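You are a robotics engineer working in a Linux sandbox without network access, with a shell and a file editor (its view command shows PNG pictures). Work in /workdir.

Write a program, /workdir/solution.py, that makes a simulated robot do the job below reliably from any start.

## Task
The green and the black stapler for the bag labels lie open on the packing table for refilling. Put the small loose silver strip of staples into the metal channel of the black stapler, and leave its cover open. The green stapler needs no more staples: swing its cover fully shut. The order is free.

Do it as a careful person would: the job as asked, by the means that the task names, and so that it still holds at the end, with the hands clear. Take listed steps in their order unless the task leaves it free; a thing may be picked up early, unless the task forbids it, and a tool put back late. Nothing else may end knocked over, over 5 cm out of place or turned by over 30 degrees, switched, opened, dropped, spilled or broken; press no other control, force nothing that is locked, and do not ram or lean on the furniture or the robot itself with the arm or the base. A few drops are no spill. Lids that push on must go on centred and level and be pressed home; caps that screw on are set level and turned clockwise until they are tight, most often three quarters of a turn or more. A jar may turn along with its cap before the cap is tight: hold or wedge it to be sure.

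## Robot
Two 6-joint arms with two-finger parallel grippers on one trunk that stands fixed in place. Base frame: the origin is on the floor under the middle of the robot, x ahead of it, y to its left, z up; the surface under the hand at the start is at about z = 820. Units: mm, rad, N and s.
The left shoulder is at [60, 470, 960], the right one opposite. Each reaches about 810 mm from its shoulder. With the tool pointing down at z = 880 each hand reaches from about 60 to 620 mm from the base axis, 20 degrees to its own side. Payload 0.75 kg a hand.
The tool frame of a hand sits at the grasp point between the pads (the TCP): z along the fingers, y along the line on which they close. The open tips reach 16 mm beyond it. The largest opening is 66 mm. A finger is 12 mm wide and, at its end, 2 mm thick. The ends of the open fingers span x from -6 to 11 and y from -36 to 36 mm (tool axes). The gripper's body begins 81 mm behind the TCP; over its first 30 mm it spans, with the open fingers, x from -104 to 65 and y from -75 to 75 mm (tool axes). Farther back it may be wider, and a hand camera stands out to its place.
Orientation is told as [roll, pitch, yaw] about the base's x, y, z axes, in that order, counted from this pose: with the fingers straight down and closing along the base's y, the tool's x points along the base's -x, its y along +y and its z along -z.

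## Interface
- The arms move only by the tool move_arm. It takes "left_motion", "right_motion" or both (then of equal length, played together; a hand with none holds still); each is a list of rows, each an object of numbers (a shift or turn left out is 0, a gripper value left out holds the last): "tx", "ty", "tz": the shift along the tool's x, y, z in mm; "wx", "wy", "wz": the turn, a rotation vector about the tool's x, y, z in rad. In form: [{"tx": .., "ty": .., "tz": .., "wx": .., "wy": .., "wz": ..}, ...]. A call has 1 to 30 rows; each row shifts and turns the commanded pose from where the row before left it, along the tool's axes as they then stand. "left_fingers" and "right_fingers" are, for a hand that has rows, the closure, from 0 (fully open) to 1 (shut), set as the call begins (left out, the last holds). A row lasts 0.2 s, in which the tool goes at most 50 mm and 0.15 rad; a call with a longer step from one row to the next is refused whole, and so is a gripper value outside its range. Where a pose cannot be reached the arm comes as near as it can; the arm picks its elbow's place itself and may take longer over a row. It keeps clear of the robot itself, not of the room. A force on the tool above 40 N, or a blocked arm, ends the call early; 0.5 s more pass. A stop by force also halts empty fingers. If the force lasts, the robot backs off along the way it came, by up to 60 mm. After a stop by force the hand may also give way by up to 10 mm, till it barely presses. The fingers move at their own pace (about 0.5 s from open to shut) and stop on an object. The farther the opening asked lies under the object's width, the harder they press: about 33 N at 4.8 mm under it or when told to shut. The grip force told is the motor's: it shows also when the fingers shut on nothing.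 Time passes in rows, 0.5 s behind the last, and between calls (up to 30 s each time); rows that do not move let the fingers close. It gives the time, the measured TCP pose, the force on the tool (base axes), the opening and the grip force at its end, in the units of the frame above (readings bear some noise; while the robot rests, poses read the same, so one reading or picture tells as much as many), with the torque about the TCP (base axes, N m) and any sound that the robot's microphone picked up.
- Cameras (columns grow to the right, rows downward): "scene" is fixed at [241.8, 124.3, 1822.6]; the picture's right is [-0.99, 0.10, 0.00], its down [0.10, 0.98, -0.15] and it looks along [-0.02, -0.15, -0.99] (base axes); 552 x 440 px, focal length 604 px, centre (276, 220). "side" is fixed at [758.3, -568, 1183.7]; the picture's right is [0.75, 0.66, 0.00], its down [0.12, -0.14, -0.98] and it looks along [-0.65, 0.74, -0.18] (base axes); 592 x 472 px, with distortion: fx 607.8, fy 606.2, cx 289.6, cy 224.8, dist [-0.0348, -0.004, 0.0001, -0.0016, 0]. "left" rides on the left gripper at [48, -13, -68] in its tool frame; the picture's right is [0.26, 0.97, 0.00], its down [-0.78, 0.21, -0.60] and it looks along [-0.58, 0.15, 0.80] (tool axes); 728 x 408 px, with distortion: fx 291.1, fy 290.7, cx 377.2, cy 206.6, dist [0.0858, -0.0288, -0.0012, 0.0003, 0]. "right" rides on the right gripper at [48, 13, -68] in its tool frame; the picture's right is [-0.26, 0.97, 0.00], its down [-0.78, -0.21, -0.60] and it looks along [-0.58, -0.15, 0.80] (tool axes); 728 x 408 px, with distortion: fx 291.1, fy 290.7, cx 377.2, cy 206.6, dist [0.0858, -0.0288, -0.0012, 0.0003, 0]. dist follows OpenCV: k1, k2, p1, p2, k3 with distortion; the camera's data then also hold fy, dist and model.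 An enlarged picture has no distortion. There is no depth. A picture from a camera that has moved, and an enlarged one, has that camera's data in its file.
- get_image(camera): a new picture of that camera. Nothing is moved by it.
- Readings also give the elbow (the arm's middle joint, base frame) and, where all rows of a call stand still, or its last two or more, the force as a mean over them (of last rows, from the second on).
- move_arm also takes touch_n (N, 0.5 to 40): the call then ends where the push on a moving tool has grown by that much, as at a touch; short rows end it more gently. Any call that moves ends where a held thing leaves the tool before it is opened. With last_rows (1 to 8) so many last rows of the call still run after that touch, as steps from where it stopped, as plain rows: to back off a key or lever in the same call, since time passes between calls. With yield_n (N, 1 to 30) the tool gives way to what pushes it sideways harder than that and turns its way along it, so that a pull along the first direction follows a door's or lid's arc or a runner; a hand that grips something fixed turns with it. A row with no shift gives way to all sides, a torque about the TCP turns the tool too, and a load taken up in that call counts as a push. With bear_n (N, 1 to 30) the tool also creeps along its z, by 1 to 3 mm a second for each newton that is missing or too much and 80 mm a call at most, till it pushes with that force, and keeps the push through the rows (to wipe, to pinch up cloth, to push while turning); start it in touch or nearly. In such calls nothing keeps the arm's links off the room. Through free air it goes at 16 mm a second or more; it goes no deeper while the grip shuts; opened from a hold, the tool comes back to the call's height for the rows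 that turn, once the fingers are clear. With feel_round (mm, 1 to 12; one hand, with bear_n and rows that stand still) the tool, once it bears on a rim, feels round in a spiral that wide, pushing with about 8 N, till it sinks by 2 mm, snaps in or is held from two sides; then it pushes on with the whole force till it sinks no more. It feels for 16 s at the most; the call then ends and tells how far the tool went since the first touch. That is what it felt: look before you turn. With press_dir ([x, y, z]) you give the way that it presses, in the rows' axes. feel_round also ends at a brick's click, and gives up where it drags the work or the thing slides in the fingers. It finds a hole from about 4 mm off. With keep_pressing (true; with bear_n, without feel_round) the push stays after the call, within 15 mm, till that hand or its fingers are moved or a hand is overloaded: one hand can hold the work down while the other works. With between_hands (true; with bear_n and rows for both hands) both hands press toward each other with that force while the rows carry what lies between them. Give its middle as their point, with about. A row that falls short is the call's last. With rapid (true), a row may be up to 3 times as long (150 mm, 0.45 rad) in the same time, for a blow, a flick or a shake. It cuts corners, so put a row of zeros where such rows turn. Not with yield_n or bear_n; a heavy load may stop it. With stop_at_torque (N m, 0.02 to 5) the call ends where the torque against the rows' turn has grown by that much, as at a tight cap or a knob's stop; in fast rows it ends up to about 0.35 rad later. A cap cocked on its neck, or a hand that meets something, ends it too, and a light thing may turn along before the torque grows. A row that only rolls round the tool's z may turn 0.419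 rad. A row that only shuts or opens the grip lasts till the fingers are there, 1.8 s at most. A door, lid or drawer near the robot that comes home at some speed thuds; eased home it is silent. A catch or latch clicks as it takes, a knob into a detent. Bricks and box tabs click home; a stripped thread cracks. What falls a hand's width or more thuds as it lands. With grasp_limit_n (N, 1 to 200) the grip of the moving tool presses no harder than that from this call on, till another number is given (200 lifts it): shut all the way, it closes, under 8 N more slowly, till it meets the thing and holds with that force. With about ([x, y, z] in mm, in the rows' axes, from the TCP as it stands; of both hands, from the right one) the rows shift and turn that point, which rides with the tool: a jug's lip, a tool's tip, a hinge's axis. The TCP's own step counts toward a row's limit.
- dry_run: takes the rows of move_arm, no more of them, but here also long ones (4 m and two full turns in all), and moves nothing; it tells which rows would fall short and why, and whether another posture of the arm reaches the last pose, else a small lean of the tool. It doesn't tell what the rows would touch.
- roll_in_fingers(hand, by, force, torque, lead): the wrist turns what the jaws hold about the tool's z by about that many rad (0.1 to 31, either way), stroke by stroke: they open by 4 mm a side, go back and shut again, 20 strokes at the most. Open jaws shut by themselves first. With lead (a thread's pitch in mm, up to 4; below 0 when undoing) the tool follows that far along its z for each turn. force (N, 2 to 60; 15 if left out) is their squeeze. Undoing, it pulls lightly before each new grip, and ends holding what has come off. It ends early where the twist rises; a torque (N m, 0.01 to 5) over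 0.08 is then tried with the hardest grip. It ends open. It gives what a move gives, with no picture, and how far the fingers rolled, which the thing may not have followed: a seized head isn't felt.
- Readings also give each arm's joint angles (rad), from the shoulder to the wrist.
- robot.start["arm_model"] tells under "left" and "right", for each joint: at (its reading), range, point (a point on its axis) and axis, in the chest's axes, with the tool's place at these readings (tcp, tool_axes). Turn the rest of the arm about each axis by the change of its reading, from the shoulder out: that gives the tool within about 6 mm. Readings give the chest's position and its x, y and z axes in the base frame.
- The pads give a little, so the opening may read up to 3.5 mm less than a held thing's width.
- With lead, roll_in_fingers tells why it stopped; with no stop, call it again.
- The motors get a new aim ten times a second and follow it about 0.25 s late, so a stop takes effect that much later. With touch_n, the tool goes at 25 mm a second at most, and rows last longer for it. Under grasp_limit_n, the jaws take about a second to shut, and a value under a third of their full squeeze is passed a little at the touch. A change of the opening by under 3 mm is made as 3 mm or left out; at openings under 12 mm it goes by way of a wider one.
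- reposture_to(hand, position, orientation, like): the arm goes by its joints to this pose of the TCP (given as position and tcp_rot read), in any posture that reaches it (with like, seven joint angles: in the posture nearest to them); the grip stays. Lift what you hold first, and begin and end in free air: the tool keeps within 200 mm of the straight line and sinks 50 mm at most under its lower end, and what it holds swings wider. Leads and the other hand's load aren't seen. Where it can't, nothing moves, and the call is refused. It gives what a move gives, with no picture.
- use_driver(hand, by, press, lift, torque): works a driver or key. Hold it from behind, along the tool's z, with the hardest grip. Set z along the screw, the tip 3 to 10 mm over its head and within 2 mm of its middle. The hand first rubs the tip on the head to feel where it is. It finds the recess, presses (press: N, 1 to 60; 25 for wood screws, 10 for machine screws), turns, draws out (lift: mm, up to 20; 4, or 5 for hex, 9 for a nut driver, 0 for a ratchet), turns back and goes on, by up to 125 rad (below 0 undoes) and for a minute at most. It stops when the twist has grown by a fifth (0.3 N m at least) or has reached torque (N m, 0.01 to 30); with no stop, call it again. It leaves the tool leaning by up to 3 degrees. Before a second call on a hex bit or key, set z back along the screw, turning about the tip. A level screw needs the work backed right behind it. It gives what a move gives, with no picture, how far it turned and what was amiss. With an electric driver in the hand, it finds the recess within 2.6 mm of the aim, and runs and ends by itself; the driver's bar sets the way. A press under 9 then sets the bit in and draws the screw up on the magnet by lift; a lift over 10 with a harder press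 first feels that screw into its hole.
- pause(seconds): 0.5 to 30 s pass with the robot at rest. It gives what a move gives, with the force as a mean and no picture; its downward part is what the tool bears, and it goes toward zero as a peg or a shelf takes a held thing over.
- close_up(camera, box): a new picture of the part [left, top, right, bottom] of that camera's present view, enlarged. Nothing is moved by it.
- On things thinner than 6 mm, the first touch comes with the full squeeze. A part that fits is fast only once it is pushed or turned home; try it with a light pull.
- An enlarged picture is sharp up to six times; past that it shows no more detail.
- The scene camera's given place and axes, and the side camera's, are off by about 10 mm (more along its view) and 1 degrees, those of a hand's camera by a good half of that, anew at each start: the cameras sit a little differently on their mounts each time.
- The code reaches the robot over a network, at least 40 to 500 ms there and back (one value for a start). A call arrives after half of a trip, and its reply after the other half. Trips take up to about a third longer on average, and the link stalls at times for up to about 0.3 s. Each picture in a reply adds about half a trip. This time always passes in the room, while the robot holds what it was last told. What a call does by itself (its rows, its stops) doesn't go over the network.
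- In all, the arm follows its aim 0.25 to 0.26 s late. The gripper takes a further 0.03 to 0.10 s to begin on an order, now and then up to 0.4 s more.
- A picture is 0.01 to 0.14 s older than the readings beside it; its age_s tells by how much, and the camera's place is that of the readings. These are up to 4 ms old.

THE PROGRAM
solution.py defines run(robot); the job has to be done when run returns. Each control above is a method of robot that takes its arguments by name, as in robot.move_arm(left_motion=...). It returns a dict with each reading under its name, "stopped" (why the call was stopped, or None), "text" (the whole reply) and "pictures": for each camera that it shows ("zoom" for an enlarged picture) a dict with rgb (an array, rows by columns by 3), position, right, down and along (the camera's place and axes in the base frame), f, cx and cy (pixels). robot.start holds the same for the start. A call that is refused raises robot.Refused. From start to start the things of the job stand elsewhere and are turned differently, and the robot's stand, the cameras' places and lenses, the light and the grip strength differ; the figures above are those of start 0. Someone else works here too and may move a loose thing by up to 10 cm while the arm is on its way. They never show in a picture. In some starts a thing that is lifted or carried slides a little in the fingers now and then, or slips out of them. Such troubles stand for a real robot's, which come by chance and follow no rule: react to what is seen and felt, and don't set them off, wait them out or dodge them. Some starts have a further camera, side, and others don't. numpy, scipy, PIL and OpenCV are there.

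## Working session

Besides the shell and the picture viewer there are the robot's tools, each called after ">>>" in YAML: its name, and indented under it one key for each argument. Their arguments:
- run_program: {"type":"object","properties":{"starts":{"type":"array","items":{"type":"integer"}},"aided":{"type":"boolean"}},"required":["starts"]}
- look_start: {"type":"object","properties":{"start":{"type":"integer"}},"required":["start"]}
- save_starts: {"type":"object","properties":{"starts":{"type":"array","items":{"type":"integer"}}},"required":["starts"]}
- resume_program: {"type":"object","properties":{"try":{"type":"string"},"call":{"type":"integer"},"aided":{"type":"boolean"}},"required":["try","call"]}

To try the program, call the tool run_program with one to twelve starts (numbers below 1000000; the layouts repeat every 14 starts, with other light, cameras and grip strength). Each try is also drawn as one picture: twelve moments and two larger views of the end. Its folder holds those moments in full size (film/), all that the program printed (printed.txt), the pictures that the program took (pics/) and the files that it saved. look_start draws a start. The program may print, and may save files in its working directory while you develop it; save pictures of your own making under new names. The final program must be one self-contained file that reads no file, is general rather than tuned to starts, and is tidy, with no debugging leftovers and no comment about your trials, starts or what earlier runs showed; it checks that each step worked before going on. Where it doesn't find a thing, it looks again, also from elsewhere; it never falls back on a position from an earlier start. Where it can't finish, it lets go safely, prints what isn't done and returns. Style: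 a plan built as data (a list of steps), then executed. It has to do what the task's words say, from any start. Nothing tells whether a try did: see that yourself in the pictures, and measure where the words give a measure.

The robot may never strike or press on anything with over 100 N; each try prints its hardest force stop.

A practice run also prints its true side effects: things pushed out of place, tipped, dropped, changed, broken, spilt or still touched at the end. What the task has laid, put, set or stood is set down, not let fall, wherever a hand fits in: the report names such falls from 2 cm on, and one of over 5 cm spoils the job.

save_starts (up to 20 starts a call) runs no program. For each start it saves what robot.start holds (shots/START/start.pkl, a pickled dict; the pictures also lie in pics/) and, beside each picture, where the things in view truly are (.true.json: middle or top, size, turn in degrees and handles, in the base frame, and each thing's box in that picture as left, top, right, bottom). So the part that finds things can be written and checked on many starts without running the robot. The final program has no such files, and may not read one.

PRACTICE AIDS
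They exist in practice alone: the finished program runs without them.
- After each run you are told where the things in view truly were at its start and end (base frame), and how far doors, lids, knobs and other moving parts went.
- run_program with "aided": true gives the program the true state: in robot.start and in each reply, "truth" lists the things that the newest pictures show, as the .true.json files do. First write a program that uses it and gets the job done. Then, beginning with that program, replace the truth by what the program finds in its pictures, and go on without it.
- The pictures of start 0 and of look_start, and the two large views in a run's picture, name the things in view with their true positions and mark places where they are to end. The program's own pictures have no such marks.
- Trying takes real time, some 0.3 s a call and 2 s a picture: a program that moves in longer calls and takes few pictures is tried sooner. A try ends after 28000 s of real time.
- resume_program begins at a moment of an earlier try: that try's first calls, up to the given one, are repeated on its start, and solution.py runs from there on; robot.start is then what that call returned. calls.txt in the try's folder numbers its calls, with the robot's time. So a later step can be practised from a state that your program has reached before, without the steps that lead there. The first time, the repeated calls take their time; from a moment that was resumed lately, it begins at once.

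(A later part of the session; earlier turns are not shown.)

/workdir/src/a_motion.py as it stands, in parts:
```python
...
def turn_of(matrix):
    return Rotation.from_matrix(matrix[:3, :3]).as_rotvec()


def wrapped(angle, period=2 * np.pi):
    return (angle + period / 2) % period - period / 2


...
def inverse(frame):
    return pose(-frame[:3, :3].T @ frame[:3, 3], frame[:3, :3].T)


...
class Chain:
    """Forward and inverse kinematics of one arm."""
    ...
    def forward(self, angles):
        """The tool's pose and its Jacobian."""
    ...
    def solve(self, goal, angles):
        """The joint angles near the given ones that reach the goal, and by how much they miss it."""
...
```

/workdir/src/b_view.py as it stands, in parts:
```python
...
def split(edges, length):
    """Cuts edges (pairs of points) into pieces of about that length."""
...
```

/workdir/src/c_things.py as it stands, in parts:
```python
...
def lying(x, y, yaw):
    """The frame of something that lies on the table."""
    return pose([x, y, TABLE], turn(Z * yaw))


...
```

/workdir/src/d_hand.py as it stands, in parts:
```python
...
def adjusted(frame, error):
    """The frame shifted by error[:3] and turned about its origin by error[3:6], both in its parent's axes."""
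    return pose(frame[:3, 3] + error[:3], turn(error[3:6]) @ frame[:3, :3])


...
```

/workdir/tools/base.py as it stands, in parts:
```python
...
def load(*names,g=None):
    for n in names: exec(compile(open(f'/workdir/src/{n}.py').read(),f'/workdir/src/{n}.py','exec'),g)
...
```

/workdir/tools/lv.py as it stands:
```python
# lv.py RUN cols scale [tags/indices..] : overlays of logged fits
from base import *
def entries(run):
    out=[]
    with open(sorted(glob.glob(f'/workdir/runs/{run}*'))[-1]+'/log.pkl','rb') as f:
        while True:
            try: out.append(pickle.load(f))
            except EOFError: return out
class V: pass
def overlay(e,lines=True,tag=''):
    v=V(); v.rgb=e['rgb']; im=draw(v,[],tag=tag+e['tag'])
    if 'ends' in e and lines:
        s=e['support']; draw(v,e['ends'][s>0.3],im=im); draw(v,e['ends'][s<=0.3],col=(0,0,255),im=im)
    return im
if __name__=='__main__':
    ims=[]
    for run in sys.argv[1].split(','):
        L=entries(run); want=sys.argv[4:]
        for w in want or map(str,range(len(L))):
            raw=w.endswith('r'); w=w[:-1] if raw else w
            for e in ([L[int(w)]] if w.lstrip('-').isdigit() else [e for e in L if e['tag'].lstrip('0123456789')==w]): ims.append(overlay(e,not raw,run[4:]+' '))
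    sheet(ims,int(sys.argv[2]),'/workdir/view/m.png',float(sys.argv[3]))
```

View /workdir/view/m.png

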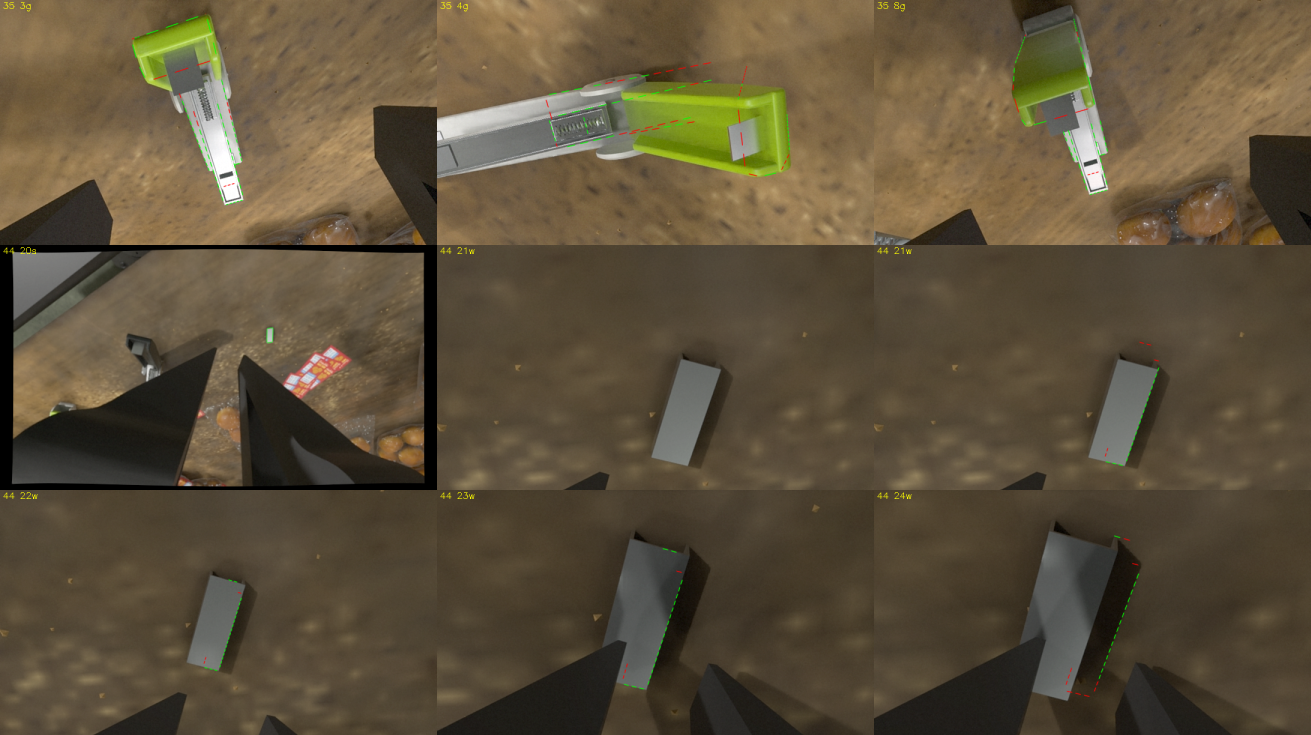

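```bash
cd /workdir/tools && cat > jo.py <<'EOF'
from pr import *
PV={9:(330,30),1:(330,-20),3:(380,30),11:(380,30),12:(380,30),7:(380,-20),8:(380,-20),10:(380,-20)}
SP={0:(419,202,165),1:(232,210,-56),2:(319,237,-21),3:(446,44,143),4:(343,351,-25),5:(366,218,-89),6:(335,316,-80),7:(438,27,31),8:(314,198,78),9:(262,242,146),10:(415,228,-100),11:(294,229,-141),12:(447,35,-135),13:(266,259,-109)}
def data(run,side):
    n=int(run.split('start')[1])%14; pv=np.array(PV.get(n,(330,80))); out=[]
    for e in entries(run):
        if not e.get('ok') or e['f']<400: continue
        k=e['tag'][-1]; x=e['post'][0]; rel=inverse(lying(*x[6:9]))@adjusted(e['hand'],x)
        if side=='right' and k=='g':
            if np.degrees(x[9])<130: break
            T=lying(pv[0],pv[1]-230,np.radians(-45))
        elif side=='left' and k=='b': T=lying(*pv,np.radians(-45))
        elif side=='left' and k=='s' and np.hypot(*(x[6:8]-SP[n][:2]))<14:
            yaw=np.radians(SP[n][2]); yaw=x[8]+wrapped(yaw-x[8],np.pi); T=lying(*SP[n][:2],yaw)
        else: continue
        out.append((e['tag'],e['angles'],e['hand'],T@rel))
    return out
if __name__=='__main__':
  for run in ('026_start35','026_start36','026_start38','026_start43','020_start12','020_start6'):
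    for side in ('right','left'):
        ch=Chain(pickle.load(open('/workdir/shots/0/start.pkl','rb')),side); D=data(run,side)
        if len(D)<3: continue
        E=np.array([np.r_[t[:3,3]-h[:3,3],turn_of(t@inverse(h))*150] for _,_,h,t in D]); W=np.array([1,1,1,150,150,150])[:,None]
        A=np.array([np.hstack([ch.forward(a)[1]*W*0.04,np.vstack([np.eye(3)*3,np.zeros((3,3))])]) for _,a,_,_ in D]).reshape(-1,9)
        x=np.linalg.solve(A.T@A+np.eye(9),A.T@E.ravel()); R=(E.ravel()-A@x).reshape(-1,6)
        print(run[-7:],side,len(D),'const',(E-E.mean(0)).std(0).round(1),'joint',R.std(0).round(1),'offs',np.degrees(x[:6]*0.04).round(1))
EOF
python3 jo.py
```

```text
start35 right 3 const [4.8 2.9 5.9 3.  2.1 0.4] joint [1.3 0.9 2.6 2.  0.4 0.3] offs [ 0.6 -0.4  0.5 -4.   1.4 -1.3]
start35 left 15 const [3.2 2.3 3.3 2.4 2.8 0.7] joint [2.7 0.9 1.2 2.4 2.8 0.5] offs [-0.3 -2.3  2.5  2.3  0.1  0.4]
start36 right 3 const [2.9 0.2 4.2 1.4 2.2 1.1] joint [0.8 1.5 1.3 1.1 0.4 0.4] offs [-1.  -0.2  0.1  3.3 -2.4  2.2]
start36 left 10 const [1.6 1.7 0.5 0.6 0.4 1.2] joint [0.6 1.5 0.5 0.6 0.5 0.6] offs [ 0.4  0.4  1.  -0.5 -3.3  2.5]
start38 right 3 const [0.9 0.8 2.  0.8 0.7 0.6] joint [0.9 1.6 0.5 0.9 1.5 0.3] offs [-0.9  0.1 -0.1  2.1 -0.2 -1.5]
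start38 left 15 const [1.4 2.1 2.  2.3 1.3 1.1] joint [0.7 1.2 1.2 0.9 1.7 0.3] offs [ 1.4 -0.   1.  -2.6 -0.7  3.2]
start43 right 3 const [0.7 0.3 1.3 1.1 1.1 0.9] joint [0.7 0.6 1.1 1.  0.2 0.3] offs [-0.2 -0.4  0.8  0.6 -1.5  0.1]
start43 left 10 const [1.8 5.5 2.8 2.6 1.8 0.8] joint [1.3 3.4 1.  2.6 1.8 1. ] offs [-0.5  4.1 -3.8  0.4  1.5  0.1]
start12 right 3 const [1.7 1.5 0.8 1.4 1.  0.6] joint [1.7 1.7 0.8 1.2 0.9 0.2] offs [-0.3  0.   0.4  0.6 -0.7  1.2]
start12 left 15 const [1.8 1.4 1.1 0.8 0.4 0.4] joint [2.  1.4 0.6 0.8 1.  0.5] offs [ 0.8 -0.1  1.5 -1.1  0.8 -3.6]
_start6 right 5 const [1.4 1.  1.6 2.2 1.5 0.6] joint [1.5 1.3 1.1 1.3 0.9 0.2] offs [-0.2 -0.3  0.2  1.3 -0.8  3.5]
_start6 left 15 const [1.3 1.3 0.6 0.8 0.4 0.3] joint [0.8 1.  0.7 1.1 0.3 0.3] offs [ 0.7 -0.3  1.3  1.1 -0.5 -1.1]
```

```bash
cd /workdir; ls; wc -l src/*.py
```

```text
old
pics
runs
shots
solution.py
src
start0
tools
view
  277 src/a_motion.py
  170 src/b_view.py
  183 src/c_things.py
  189 src/d_hand.py
   93 src/dev.py
  385 src/e_job.py
   51 src/f_plan.py
   51 src/t_data.py
   32 src/t_green.py
   23 src/t_id.py
   11 src/t_job.py
   35 src/t_pick.py
    8 src/t_shape.py
   32 src/t_tumble.py
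 1540 total
```

```bash
cd /workdir; cat src/a_motion.py
```

```text
from collections import namedtuple
from itertools import product

import numpy as np
import cv2
from scipy import ndimage
from scipy.optimize import least_squares
from scipy.spatial.transform import Rotation

# Lengths are in mm and angles in rad; a pose is a 4 x 4 matrix.


class Setback(Exception):
    """A step didn't work; the message tells what was noticed."""


def require(condition, complaint):
    if not condition:
        raise Setback(complaint)


X, Y, Z = np.eye(3)
TOOL_DOWN = np.diag([-1.0, 1.0, -1.0])


def turn(vector):
    return cv2.Rodrigues(np.asarray(vector, float))[0]


def turn_of(matrix):
    return Rotation.from_matrix(matrix[:3, :3]).as_rotvec()


def wrapped(angle, period=2 * np.pi):
    return (angle + period / 2) % period - period / 2


def pose(position=(0, 0, 0), axes=np.eye(3)):
    result = np.eye(4)
    result[:3, :3], result[:3, 3] = axes, position
    return result


def inverse(frame):
    return pose(-frame[:3, :3].T @ frame[:3, 3], frame[:3, :3].T)


def carry(frame, points):
    return np.asarray(points, float) @ frame[:3, :3].T + frame[:3, 3]


def about(point, vector):
    """The motion that turns about a point by a rotation vector."""
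    return pose(point) @ pose(axes=turn(vector)) @ pose(-np.asarray(point))


def raised(frame, height):
    return pose(Z * height) @ frame


def backed(frame, distance):
    """The hand's pose drawn back along its fingers."""
    return frame @ pose(-Z * distance)


def tool_pose(position, yaw, lean=0.0, roll=0.0):
    """Fingers down, turned by yaw, their tips leaning ahead (away from the camera) by lean and to the left by roll."""
    return pose(position, turn(Z * yaw) @ turn(X * roll) @ turn(-Y * lean) @ TOOL_DOWN)


def between(start, end, step=25.0, angle=0.09):
    """Evenly spaced poses from start (left out) to end."""
    shift = end[:3, 3] - start[:3, 3]
    spin = turn_of(inverse(start) @ end)
    count = int(max(1, np.ceil(np.linalg.norm(shift) / step), np.ceil(np.linalg.norm(spin) / angle)))
    return [pose(start[:3, 3] + shift * k, start[:3, :3] @ turn(spin * k))
            for k in np.arange(1, count + 1) / count]


JOINTS = [0, 1, 3, 4, 5, 6]
TIP = pose(Z * 16)      # Hand poses are those of the point between the fingertips, this far beyond the TCP.
# By how much the aim of each joint leads its reading while it falls, and while it grows.
USUAL_LAG = np.array([[-2.5, -40, -13, -2, -3, -4], [2.5, -2, 2, 2, 3, 4]]) * 1e-3


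class Chain:
    """Forward and inverse kinematics of one arm."""

    def __init__(self, start, side):
        model = start["arm_model"][side]
        chest = pose(start["chest position"], np.array(start["chest axes"]).T)
        self.zero = np.array(model["at"])[JOINTS]
        self.range = np.array(model["range"])[JOINTS]
        self.points = carry(chest, np.array(model["point"])[JOINTS])
        axes = np.array(model["axis"])[JOINTS] @ chest[:3, :3].T
        self.axes = axes / np.linalg.norm(axes, axis=1, keepdims=True)
        self.tool = chest @ pose(model["tcp"], Rotation.from_matrix(np.array(model["tool_axes"]).T).as_matrix()) @ TIP

    def forward(self, angles):
        """The tool's pose and its Jacobian."""
        frame, points, axes = np.eye(4), [], []
        for point, axis, angle in zip(self.points, self.axes, angles - self.zero):
            points.append(carry(frame, point))
            axes.append(frame[:3, :3] @ axis)
            spin = turn(axis * angle)
            frame = frame @ pose(point - spin @ point, spin)
        frame = frame @ self.tool
        return frame, np.vstack([np.cross(axes, frame[:3, 3] - np.array(points)).T, np.array(axes).T])

    def solve(self, goal, angles):
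        """The joint angles near the given ones that reach the goal, and by how much they miss it."""
        angles, weight = np.array(angles, float), np.array([1, 1, 1, 200, 200, 200.0])
        for _ in range(40):
            frame, jacobian = self.forward(angles)
            miss = weight * np.r_[goal[:3, 3] - frame[:3, 3], cv2.Rodrigues(goal[:3, :3] @ frame[:3, :3].T)[0].ravel()]
            if np.linalg.norm(miss) < 0.005:
                break
            jacobian = jacobian * weight[:, None]
            step = np.linalg.solve(jacobian.T @ jacobian + 9 * np.eye(6), jacobian.T @ miss)
            angles += step * min(1.0, 0.4 / np.abs(step).max())
            angles[2] = max(angles[2], 0.25)
        return angles, np.linalg.norm(miss)

    def allows(self, angles, margin=0.0):
        return ((angles > self.range[:, 0] + margin) & (angles < self.range[:, 1] - margin)).all()

    def posture(self, goal):
        """The joint angles that reach the goal in the arm's usual posture; None if there are none."""
        angles, present, wanted = self.zero.copy(), self.tool[:3, 0], goal[:3, 0]
        angles[5] += np.arctan2(np.cross(present, wanted) @ self.axes[5], present @ wanted)
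        angles, miss = self.solve(goal, angles)
        angles[5] = wrapped(angles[5])
        return angles if miss < 1 and self.allows(angles, 0.08) else None

    def ease(self, goal):
        """How far the elbow is bent at that pose (a nearly straight arm can't tell forces); 0 if it is out of reach."""
        angles = self.posture(goal)
        return 0.0 if angles is None else angles[2]

    def line(self, start, end, step=25.0):
        """Poses along the straight line from start (left out) to end, turning the way that the wrist allows."""
        first, last = self.posture(start), self.posture(end)
        if first is None or last is None or abs(last[5] - first[5]) < 2:
            return between(start, end, step)
        middle = pose((start[:3, 3] + end[:3, 3]) / 2, self.forward((first + last) / 2)[0][:3, :3])
        return between(start, middle, step) + between(middle, end, step)


class Arm:
    """Moves one arm so that its readings follow a path, allowing for the friction in each joint."""

    def __init__(self, robot, side):
        self.robot, self.side = robot, side
        self.chain = Chain(robot.start, side)
        self.lag = USUAL_LAG.copy()
        self.clicked = False
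        self.read(robot.start)
        self.lose_command()

    def read(self, reply):
        get = lambda name: reply[f"{self.side}_{name}"]
        self.reply, self.opening = reply, get("opening")
        self.pose = pose(get("position"), Rotation.from_euler("xyz", get("tcp_rot")).as_matrix() @ TOOL_DOWN) @ TIP
        self.angles = self.chain.solve(self.pose, np.array(get("joint angles"))[JOINTS])[0]
        self.clicked |= "click" in reply["text"]

    def lose_command(self):
        """At the start and after a stop, the commanded pose is known only roughly."""
        self.command, self.aim, self.exact = self.pose, self.angles.copy(), False

    def regain_command(self):
        """Commands an absolute pose, in free air, so that the commanded pose is known exactly again."""
        if not self.exact:
            aim = self.angles + self.lag.mean(0)
            goal = self.chain.forward(aim)[0]
            euler = Rotation.from_matrix(goal[:3, :3] @ TOOL_DOWN).as_euler("xyz")
            self.read(self.robot.reposture_to(hand=self.side, position=(goal @ inverse(TIP))[:3, 3].tolist(),
                                              orientation=euler.tolist(), like=np.insert(aim, 2, 0.0).tolist()))
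            self.command, self.aim, self.exact = goal, aim, True

    def send(self, aims, **options):
        """Commands the poses of these joint angles, one row each or more."""
        rows, last = [], self.command
        for aim in aims:
            for frame in between(last, self.chain.forward(aim)[0], 46.0, 0.145):
                step = TIP @ inverse(last) @ frame @ inverse(TIP)
                rows.append(dict(zip(("tx", "ty", "tz", "wx", "wy", "wz"), map(float, np.r_[step[:3, 3], turn_of(step)]))))
                last = frame
        for first in range(0, len(rows), 30):
            self.read(self.robot.move_arm(**{f"{self.side}_motion": rows[first:first + 30]}, **options))
            if self.reply["stopped"]:
                self.lose_command()
                raise Setback(f"the {self.side} arm was {self.reply['stopped'].split(';')[0]}")
        self.command, self.aim = last, aims[-1]

    def learn(self, directions, gain):
        """Updates the lags of the joints that have just been driven in these directions."""
        for joint in np.flatnonzero(directions):
            side = int(directions[joint] > 0)
            surprise = np.clip(self.aim[joint] - self.angles[joint] - self.lag[side, joint], -0.02, 0.02)
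            self.lag[:, joint] += gain * surprise * np.where(np.arange(2) == side, 1.0, 0.4)
        leeway = np.array([4, 22, 12, 6, 6, 6]) * 1e-3
        self.lag = np.clip(self.lag, USUAL_LAG - leeway, USUAL_LAG + leeway)

    def follow(self, path):
        """Takes the tool through the poses of the path."""
        angles = self.angles
        lag, aims, run = self.aim - angles, [], np.zeros(6)
        for frame in path:
            goal, miss = self.chain.solve(frame, angles)
            step = goal - angles
            require(miss < 1 and self.chain.allows(goal) and np.abs(step).max() < 0.6 and goal[2] > min(0.5, angles[2]),
                    f"the {self.side} arm can't reach there")
            change = (np.where(step > 0, self.lag[1], self.lag[0]) - lag) * np.clip(np.abs(step) / 0.002, 0, 1)
            if not aims and np.abs(change).max() > 0.012:
                aims.append(angles + lag + 0.7 * change)
            lag = lag + change
            run = np.where(step * run >= 0, run + step, step)
            aims.append(goal + lag)
            angles = goal
        self.send(aims + aims[-1:] * 2)
        self.learn(run * (np.abs(run) > 0.01), 0.5)

    def go(self, goal, step=25.0):
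        self.follow(self.chain.line(self.pose, goal, step))

    def resting(self):
        """An aim at which no joint creeps."""
        middle, play = self.lag.mean(0), 0.2 * np.abs(self.lag[1] - self.lag[0]) + 0.001
        return self.angles + np.clip(self.aim - self.angles, middle - play, middle + play)

    def nudge(self, goal, tolerance):
        """One small shift toward the goal, by the three big joints only, as those of the wrist stick and slip."""
        weights = goal[:3, :3].T / np.asarray(tolerance)[:, None]
        slopes = np.vstack([weights @ self.chain.forward(self.angles)[1][:3, :3], np.diag([30.0, 100, 200])])
        step = np.r_[np.linalg.lstsq(slopes, np.r_[weights @ (goal - self.pose)[:3, 3], 0, 0, 0], rcond=None)[0], 0, 0, 0]
        step[np.abs(step) < [0.0003, 0.001, 0.0015, 1, 1, 1]] = 0
        aim = np.where(step == 0, self.resting(), self.angles + 0.85 * step + np.where(step > 0, self.lag[1], self.lag[0]))
        self.send([aim] * 4)
        self.learn(step, 0.35)

    def settle(self, goal, tolerance, tries=8):
        """Goes to the goal, and corrects till the readings are within the tolerances along the tool's axes.

        If it doesn't get there, something may be in the way: it stops pushing and forgets the lags learnt meanwhile."""
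        lag = self.lag.copy()
        for _ in range(tries):
            miss = inverse(goal) @ self.pose
            if np.linalg.norm(miss[:3, 3]) > 7 or np.linalg.norm(turn_of(miss)) > 0.022:
                self.go(goal)
            elif (np.abs(miss[:3, 3]) > tolerance).any():
                self.nudge(goal, tolerance)
            else:
                return
        self.lag = lag
        self.send([self.resting()])

    def touch_down(self, depth):
        """Lowers the tool in small steps, that deep at most, till it stays behind because something bears it."""
        self.go(raised(self.pose, -3))
        heights = [self.pose[2, 3]]
        for lowered in np.arange(1.5, depth, 1.5):
            self.send([self.chain.solve(raised(self.command, -1.5), self.aim)[0]] * 2)
            heights.append(self.pose[2, 3])
            sunk = heights[0] - heights[-1]
            if lowered - sunk > 7 or (sunk > 2 and np.ptp(heights[-3:]) < 0.8):
                return self.send([self.resting()])
        raise Setback(f"the {self.side} hand doesn't meet the table")

    def grip(self, opening, **options):
        """Sets the fingers to this opening with the arm at rest, and waits till they are there or stand still."""
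        options[f"{self.side}_fingers"] = float(np.clip(1 - opening / 66.0, 0, 1))
        self.send([self.resting()], **options)
        before = np.inf
        while abs(self.opening - opening) > 2 and abs(self.opening - before) > 0.5:
            before = self.opening
            self.read(self.robot.pause(seconds=0.5))
```

```bash
cd /workdir; cat src/b_view.py
```

```text
TABLE = 820.0
STEP, LINE, GREY_RIM, GREEN_RIM = range(4)      # Kinds of edge: any step, a glint, outlines against the wood.
RANDOM = np.random.default_rng(0)


class View:
    """An undistorted picture with the pose of its camera (x right, y down, z along the view)."""

    def __init__(self, picture):
        self.f, self.centre = picture["f"], np.array([picture["cx"], picture["cy"]]) - 0.5
        self.rgb, self.free = picture["rgb"], np.ones(picture["rgb"].shape[:2], np.float32)
        if picture.get("dist") is not None:
            lens = lambda fy: np.array([[self.f, 0, self.centre[0]], [0, fy, self.centre[1]], [0, 0, 1]])
            self.rgb, self.free = (cv2.undistort(image, lens(picture["fy"]), np.array(picture["dist"], float), None, lens(self.f))
                                   for image in (self.rgb, self.free))
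        axes = np.column_stack([picture["right"], picture["down"], picture["along"]])
        self.frame = pose(picture["position"], Rotation.from_matrix(axes).as_matrix())
        self.size = np.array(self.rgb.shape[1::-1])
        self.soft = cv2.GaussianBlur(self.rgb.astype(np.float32), (0, 0), 0.7) + 8

    def pixels(self, points, frame=None):
        """Where points appear, with the camera at its own pose or at the given one."""
        local = carry(inverse(self.frame if frame is None else frame), points)
        return local[..., :2] / np.maximum(local[..., 2:], 1.0) * self.f + self.centre

    def hide(self, points, frame, margin):
        """Marks what a convex body with these corners covers as not to be used."""
        hull = cv2.convexHull(np.clip(self.pixels(points, frame), -2e4, 2e4).astype(np.int32))
        cv2.fillConvexPoly(self.free, hull, 0)
        cv2.polylines(self.free, [hull], True, 0, 2 * int(margin) + 1)


def sample(image, pixels, outside=0.0):
    """The image's values at any array of pixel positions."""
    flat = np.asarray(pixels, np.float32).reshape(-1, 2)
    padded = np.zeros((-(-len(flat) // 1024) * 1024, 2), np.float32)
    padded[:len(flat)] = np.clip(flat, -1e4, 1e4)
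    values = cv2.remap(image, padded.reshape(-1, 1024, 2), None, cv2.INTER_LINEAR,
                       borderMode=cv2.BORDER_CONSTANT, borderValue=(outside,) * 4)
    return values.reshape(-1, *image.shape[2:])[:len(flat)].reshape(np.shape(pixels)[:-1] + image.shape[2:])


def block(xs, ys, zs):
    """All points that have one of the given values in each coordinate."""
    return np.stack(np.meshgrid(xs, ys, zs, indexing="ij"), -1).reshape(-1, 3).astype(float)


def split(edges, length):
    """Cuts edges (pairs of points) into pieces of about that length."""
    pieces = []
    for start, end in np.asarray(edges, float):
        knots = np.linspace(start + (end - start) * 0.04, end - (end - start) * 0.04,
                            max(1, round(np.linalg.norm(end - start) / length)) + 1)
        pieces += zip(knots[:-1], knots[1:])
    return np.array(pieces).reshape(-1, 2, 3)


def outline(view, corners, frame):
    """The pairs of a convex body's corners that form its outline, each with the outside on the side of its normal."""
    order = cv2.convexHull(view.pixels(corners, frame).astype(np.float32), clockwise=True, returnPoints=False).ravel()
    return np.stack([order, np.roll(order, -1)], 1)


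def covered(corners, pixels):
    """Which of the pixels lie within the convex hull of the corner pixels."""
    hull = cv2.convexHull(corners.astype(np.float32))
    return np.array([cv2.pointPolygonTest(hull, (float(x), float(y)), False) > 0 for x, y in pixels], bool)


def across(ends):
    """Unit normals of image segments."""
    run = ends[..., 1, :] - ends[..., 0, :]
    return run[..., ::-1] * [-1, 1] / np.maximum(np.linalg.norm(run, axis=-1, keepdims=True), 1e-6)


def misses(ends, pixels):
    """Signed distances of pixels from the lines through image segments."""
    return ((pixels - ends[:, 0]) * across(ends)).sum(-1)


def edge_profiles(view, ends, kinds, reach):
    """For each image segment the strength of its kind of edge at each half pixel across it (NaN where it is hidden)."""
    shifts = np.arange(-2 * reach - 4, 2 * reach + 5) / 2
    along = ends[:, None, 0] + np.linspace(0.05, 0.95, 12)[:, None] * (ends[:, None, 1] - ends[:, None, 0])
    grid = along[:, :, None] + shifts[:, None] * across(ends)[:, None, None]
    colours = sample(view.soft, grid, 8.0).mean(1)
    colours /= colours.mean(1, keepdims=True)
    at = lambda values, offset: values[:, 4 + offset:values.shape[1] - 4 + offset]
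    steps, light = at(colours, 1) - at(colours, -1), colours.mean(-1)
    brighter, warmer = steps.mean(-1), steps @ [2, 0, -2]
    strength = np.choose(kinds[:, None], [
        np.hypot(brighter, warmer),
        np.maximum(at(light, 0) - np.maximum(at(light, -4), at(light, 4)), 0),
        np.hypot(0.5 * brighter, np.maximum(warmer, 0)),
        np.maximum(steps @ [1, -2, 1], 0)])
    seen = sample(view.free, grid).min(1) > 0.99
    return shifts[4:-4], np.where(at(seen, -4) & at(seen, 4), strength, np.nan)


def find_edges(view, ends, kinds, reach):
    """The clearest edge near each image segment: a pixel on it, its weight, and whether the segment is in sight."""
    shifts, strength = edge_profiles(view, ends, kinds, int(np.ceil(2 * reach)) + 1)
    peak = (strength[:, 1:-1] > strength[:, :-2]) & (strength[:, 1:-1] >= strength[:, 2:])
    merit = np.where(peak, np.sqrt(strength[:, 1:-1]) * np.exp(-0.5 * (shifts[1:-1] / reach) ** 2), 0)
    best, rows, found = merit.argmax(1) + 1, np.arange(len(ends)), peak.any(1)
    before, top, after = (np.where(found, strength[rows, best + k], 0) for k in (-1, 0, 1))
    shift = shifts[best] + 0.25 * (before - after) / np.minimum(before - 2 * top + after, -1e-9)
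    weight = np.clip((top - 0.02) / 0.05, 0, 1)
    return ends.mean(1) + shift[:, None] * across(ends), weight, ~np.isnan(strength[:, len(shifts) // 2])


class Belief:
    """A Gaussian estimate of some parameters."""

    def __init__(self, mean, cov):
        self.mean = np.array(mean, float)
        self.cov = np.diag(np.square(cov)).astype(float) if np.ndim(cov) == 1 else cov
        self.root = np.linalg.cholesky(self.cov)

    def loosened(self, spread):
        return Belief(self.mean, self.cov + np.diag(np.square(spread)))

    def measured(self, residuals, guess=None):
        """The estimate after a measurement whose residuals are in standard deviations."""
        start = np.zeros(len(self.mean)) if guess is None else np.linalg.solve(self.root, guess - self.mean)
        fit = least_squares(lambda z: np.r_[z, residuals(self.mean + self.root @ z)], start, method="lm", max_nfev=400)
        return Belief(self.mean + self.root @ fit.x, self.root @ np.linalg.inv(fit.jac.T @ fit.jac) @ self.root.T)


def search_edges(view, belief, place, kinds, guess, spread):
    """The parameters within spread standard deviations of the guess that put most of the segments on edges."""
    ends = place(guess)
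    slopes = np.array([misses(ends, place(guess + 0.02 * column).mean(1)) / 0.02 for column in belief.root.T])
    width = np.linalg.norm(slopes, axis=0) * spread
    reach = int(np.clip(3 * width.max(), 4, 120))
    strength = edge_profiles(view, ends, kinds, reach)[1]
    merit = np.where(np.isnan(strength), 0.15, np.minimum(strength / 0.12, 1.5) ** 0.8)
    offset, rows = np.linalg.solve(belief.root, guess - belief.mean), np.arange(len(ends))
    cloud = RANDOM.normal(0, spread, (12000, len(guess)))
    metric = slopes @ slopes.T / len(ends)
    for blur in np.geomspace(max(np.median(width) / 4, 1.0), 0.6, 7):
        smooth = ndimage.gaussian_filter1d(ndimage.maximum_filter1d(merit, 2 * int(blur) + 1, axis=1), 1.5 * blur, axis=1)
        index = np.clip(np.rint(2 * (cloud @ slopes + reach)).astype(int), 0, 4 * reach)
        score = smooth[rows, index].sum(1) * 60 / len(ends) - 0.25 * ((cloud + offset) ** 2).sum(1)
        best = cloud[np.argsort(-score)[:150]]
        jitter = np.linalg.cholesky(np.linalg.inv(metric * len(guess) / blur ** 2 + np.eye(len(guess)) / (0.4 * spread) ** 2))
        cloud = np.vstack([best, np.repeat(best, 30, 0) + RANDOM.normal(size=(4500, len(guess))) @ jitter.T])
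    return guess + belief.root @ best[0]


def match_edges(view, belief, place, kinds, noise):
    """Fits the image segments place(parameters) to the picture, each good to noise pixels.

    Gives the new estimate and, for each segment, how well it lies on an edge (0 to 1; NaN where it is hidden)."""
    guess = belief.mean
    for spread in (1.0, 0.3):
        guess = search_edges(view, belief, place, kinds, guess, spread)
    for reach in (2.0, 1.2):
        pixels, weight, _ = find_edges(view, place(guess), kinds, reach * max(noise, 1.0))

        def residuals(x):
            miss = misses(place(x), pixels) / noise
            return 0.6 * weight * miss / (1 + miss ** 2) ** 0.25

        result = belief.measured(residuals, guess)
        guess = result.mean
    pixels, weight, seen = find_edges(view, place(guess), kinds, max(noise, 1.0))
    return result, np.where(seen, weight * (np.abs(misses(place(guess), pixels)) < 1 + noise), np.nan)
```

```bash
cd /workdir; cat src/c_things.py
```

```text
GREY, DARK, GREEN, WOOD, NOT_WOOD = range(5)


def colour_classes(view):
    """How well each pixel suits each of the five colour classes."""
    red, green, blue = np.moveaxis(np.log(view.soft), -1, 0)
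    ramp = lambda values, zero, one: np.clip((values - zero) / (one - zero), 0, 1)
    warmth, lime, light = red - blue, green - red, (red + green + blue) / 3
    wood = (warmth > 0.25) & (lime > -0.35) & (lime < 0) & (view.free > 0.99)
    usual = [np.median(values[wood]) if wood.any() else 0.5 for values in (warmth, lime, light)]
    greenish = ramp(lime - usual[1], 0.15, 0.28) * ramp(green - blue, 0.25, 0.45)
    grey = ramp(warmth, 0.6 * usual[0], 0.25 * usual[0]) * (1 - greenish)
    dark = grey * ramp(light - usual[2], 0.1, -0.3)
    wood = (1 - grey) * (1 - greenish) * ramp(lime - usual[1], -0.25, -0.12)
    classes = np.dstack([grey, dark, greenish, wood, 1 - wood]).astype(np.float32)
    classes[view.free < 0.99] = 0.4
    return classes


def lying(x, y, yaw):
    """The frame of something that lies on the table."""
    return pose([x, y, TABLE], turn(Z * yaw))


def hinged(points, angle):
    """Points of a part that turns about a stapler's pivot, at that angle or at each of several."""
    cos, sin = np.cos(angle)[..., None], np.sin(angle)[..., None]
    along, side, up = np.moveaxis(points, -1, 0)
    return np.stack([along * cos - up * sin, side + 0 * cos, along * sin + up * cos + Stapler.PIVOT], -1)


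def rectangle(first, last, half, height):
    """The four edges of a level rectangle, the outside on the side of their normals when seen from above."""
    corners = np.array([[first, -half, height], [last, -half, height], [last, half, height], [first, half, height]])
    return np.stack([corners, np.roll(corners, -1, 0)], 1)


def mirrored(points):
    """The points of a thing's right side, followed by those of its left side in reverse order."""
    return np.vstack([points, np.array(points)[::-1] * [1, -1, 1]])


class Strip:
    """The strip of staples in one of the ways it can lie, its origin on the table under its middle. Parameters: x, y, yaw."""
    name, LENGTH, WIDTH, HEIGHT, WIRE = "strip of staples", 25.0, 9.3, 5.0, 0.5
    coarse, least_score, least_support = np.array([1.5, 1.5, 0.08]), 0.55, 0.7
    bounds = np.array([[], []])

    def __init__(self, way):
        end = self.LENGTH / 2
        self.width, self.height = (self.HEIGHT, self.WIDTH) if way == "sideways" else (self.WIDTH, self.HEIGHT)
        self.anchor, self.marks = Z * self.height, block([-12, 12], [0], [self.height])
        self.slack = 0.15 if way == "sideways" else 0.03
        top, floor = (rectangle(-end, end, self.width / 2, height) for height in (self.height, self.WIRE))
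        floor_ends = split(floor[[1, 3]] * [1, 0.7, 1], 1.5)
        if way == "upright":        # Pieces of its outline, each set with the face against which it doesn't show.
            self.parts = [(split(top, 2.5), None)]
        elif way == "sideways":
            self.parts = [(split(top, 1.5), floor[:, 0]), (floor_ends, top[:, 0])]
        else:
            self.parts = [(split(top[[0, 2]], 2.5), None), (floor_ends, None)]

    def body(self, params=None):
        return block([-self.LENGTH / 2, self.LENGTH / 2], [-self.width / 2, self.width / 2], [0, self.height])

    def patches(self, params):
        """Groups of points, each with the colour class that it shows."""
        around = np.vstack([block([-12, -4, 4, 12], [-10, 10], [3]), block([-19, 19], [-4, 4], [3])])
        return [(block([-10, -5, 0, 5, 10], np.array([-0.27, 0, 0.27]) * self.width, [self.height]), GREY), (around, WOOD)]

    def edges(self, view, camera, params):
        """A function from the parameters to pieces of edge in the thing's frame, and their kinds."""
        shown = np.vstack([pieces if face is None else pieces[~covered(view.pixels(face, camera), view.pixels(pieces.mean(1), camera))]
                           for pieces, face in self.parts])
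        return lambda _: shown, np.full(len(shown), GREY_RIM)


class Stapler:
    """A stapler, its origin under the pivot. Parameters: x, y, yaw, the angles of the cover and of the magazine."""
    PIVOT, WALL, FLOOR = 19.0, -2.5, -9.0       # The pivot's height; the channel's heights over the pivot's line.
    RISE, OPEN, SHUT = np.radians([14, 139, 18.5])
    anchor, marks = np.array([30, 0, 22]), block([0, 100], [0], [20])
    coarse, slack, least_score, least_support = np.array([3, 3, 0.04, 0.06, 0.002]), 0.1, 0.5, 0.6

    def __init__(self, name, length, colour, lowest):
        self.name, self.length, self.colour = name, length, colour
        self.bounds = np.array([[lowest, self.RISE], [self.OPEN, self.RISE]])
        self.base = mirrored([[16, -12.4, 6.5], [length - 22, -12.4, 5.4], [length, -12.4, 3.9]])
        self.magazine = block([5, length - 6.8], [-6.9, 6.9], [self.WALL, -10.7])
        self.cover = mirrored([[along, -11.2, up] for along, up in (
            (5, -2.7), (length - 7, -2.7), (length - 0.5, 2.3), (length - 2.5, 9), (length - 24, 12.5), (5, 13))])

    def body(self, params):
        """Points all over the stapler, in its frame."""
        spots = np.linspace(-13, self.length, 18)
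        return np.vstack([block(spots, [-13, 13], [6]), block([-13, 0, 13], [-15, 15], [19, 31]),
                          hinged(block(spots[2:] - 7, [-7, 7], [self.WALL]), params[4]),
                          hinged(block(spots[2:], [-12, 0, 12], [-3, 13]), params[3])])

    def patches(self, params):
        """Groups of points, each with the colour class that it shows."""
        spots = np.linspace(18, self.length - 10, 7)
        metal = np.vstack([hinged(block(spots, [-3, 3], [-4]), self.RISE), block(spots, [-8, 8], [5])])
        nose = np.vstack([hinged(block([self.length - 14], [-3, 3], [-4]), self.RISE), block([self.length - 6], [-8, 8], [4])])
        around = np.vstack([block(spots, [-30, 30], [15]), block([self.length + 25], [-8, 8], [20])])
        cover = hinged(block(spots + 4, [-7, 7], [5]), params[:, 3])
        beside = hinged(np.vstack([block(spots[2:], [-24, 24], [5]), block([self.length + 14], [-6, 6], [5])]), params[:, 3])
        return [(metal, NOT_WOOD), (nose, NOT_WOOD), (around, WOOD), (cover, self.colour), (beside, WOOD)]

    def edges(self, view, camera, params):
        """A function from the parameters to pieces of edge in the thing's frame, and their kinds."""
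        front = self.length - 6.8
        walls = rectangle(16, front, 6.85, self.WALL)
        cover, magazine = hinged(self.cover, params[3]), hinged(self.magazine, params[4])
        parts = [(None, split(np.stack([self.base[:-1], self.base[1:]], 1), 7), GREY_RIM, [cover, magazine]),
                 (3, split(self.cover[outline(view, cover, camera)], 7), GREEN_RIM if self.colour == GREEN else GREY_RIM, []),
                 (4, split(walls[[0, 2]], 7), STEP, [cover]),
                 (4, split(walls[[1]], 3), GREY_RIM, [cover]),
                 (4, split(rectangle(front - 15.5, front, 4.5, self.FLOOR + 5)[[3]], 3), STEP, [cover])]
        if view.f / np.linalg.norm(camera[:3, 3] - self.anchor) > 4:
            parts += [(4, split(rectangle(16, front - 3, 5.7, self.WALL)[[0, 2]], 4), LINE, [cover]),
                      (4, split(rectangle(12, 29.6, 4.4, -7)[:3], 3), LINE, [cover])]
        swung = lambda hinge, pieces, x: pieces if hinge is None else hinged(pieces, x[hinge])
        shown, kinds = [], []
        for hinge, pieces, kind, screens in parts:
            middles = view.pixels(swung(hinge, pieces, params).mean(1), camera)
            seen = pieces[:, :, 0].min(1) > 11
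            for screen in screens:
                seen &= ~covered(view.pixels(screen, camera), middles)
            shown.append((hinge, pieces[seen]))
            kinds += [kind] * seen.sum()
        return lambda x: np.concatenate([swung(hinge, pieces, x) for hinge, pieces in shown]), np.array(kinds)


def spot(view, thing, low, high):
    """The parameters between the bounds with which the thing's colours suit the picture best, and a score from 0 to 1."""
    low, high = np.array(low, float), np.array(high, float)
    classes = colour_classes(view)
    scale = view.f / abs(view.frame[2, 3] - TABLE)
    maps = [cv2.GaussianBlur(classes[..., k], (0, 0), max(0.8 * scale, 0.3)) for k in range(5)]

    def project(points, params):
        cos, sin = np.cos(params[:, 2:3]), np.sin(params[:, 2:3])
        x, y, z = np.moveaxis(points, -1, 0)
        return view.pixels(np.stack([params[:, :1] + x * cos - y * sin, params[:, 1:2] + x * sin + y * cos,
                                     TABLE + z + 0 * cos], -1))

    def scores(params):
        fits = [sample(maps[colour], project(points, params), 0.3).mean(1) for points, colour in thing.patches(params)]
        return np.prod(fits, 0) ** (2 / len(fits))

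    cloud = RANDOM.uniform(low, high, (400000, len(low)))
    middles = project(thing.anchor[None], cloud)[:, 0]
    nearby = cv2.blur(maps[WOOD], (int(70 * scale) + 1,) * 2)
    cloud = cloud[np.argsort(-np.minimum(sample(maps[NOT_WOOD], middles), 0.6) * np.minimum(sample(nearby, middles), 0.3),
                             kind="stable")[:30000]]
    for step in (3.0, 2.0, 1.2, 0.7, 0.4, 0.2):
        best = cloud[np.argsort(-scores(cloud))[:200]]
        jitter = RANDOM.normal(size=(4000, len(low))) * thing.coarse * step / 1.5
        cloud = np.vstack([best, np.clip(np.repeat(best, 20, 0) + jitter, low, high)])
    return best[0], scores(best[:1])[0]


def legs_up(view, camera):
    """Whether a level strip, seen lengthwise from that pose in its frame, lies on its back: its legs then stand out beyond it."""
    points = block(-np.sign(camera[0, 3]) * np.linspace(13.3, 14.5, 7), np.arange(-80, 81) / 10, [Strip.HEIGHT])
    silvery = np.log(sample(view.soft, view.pixels(points, camera), 8.0)).reshape(7, -1, 3).mean(0) @ [-0.7, 0.3, 1.3]
    ridges = silvery[12:-12] - np.maximum(silvery[:-24], silvery[24:])
    return min(ridges[:35].max(), ridges[-35:].max()) > 0.13


def strip_end(view, frame):
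    """For each place along the channel of the stapler at that frame, how clearly the end of a seated strip shows there.

    Seen from the pivot's side, its top is bright against the shade under it, across the whole width."""
    along = np.arange(33, 85, 0.2)
    points = hinged(block(along, np.linspace(-3.2, 3.2, 9), [Stapler.FLOOR + Strip.HEIGHT]), Stapler.RISE)
    pixels = view.pixels(carry(frame, points)).reshape(len(along), -1, 2)
    light = np.where(sample(view.free, pixels) > 0.99, np.log(sample(view.soft, pixels, 8.0).mean(-1)), np.nan)
    steps = np.nan_to_num(light[6:] - light[:-6])
    return ndimage.maximum_filter1d(steps, 5, axis=0).min(1)
```

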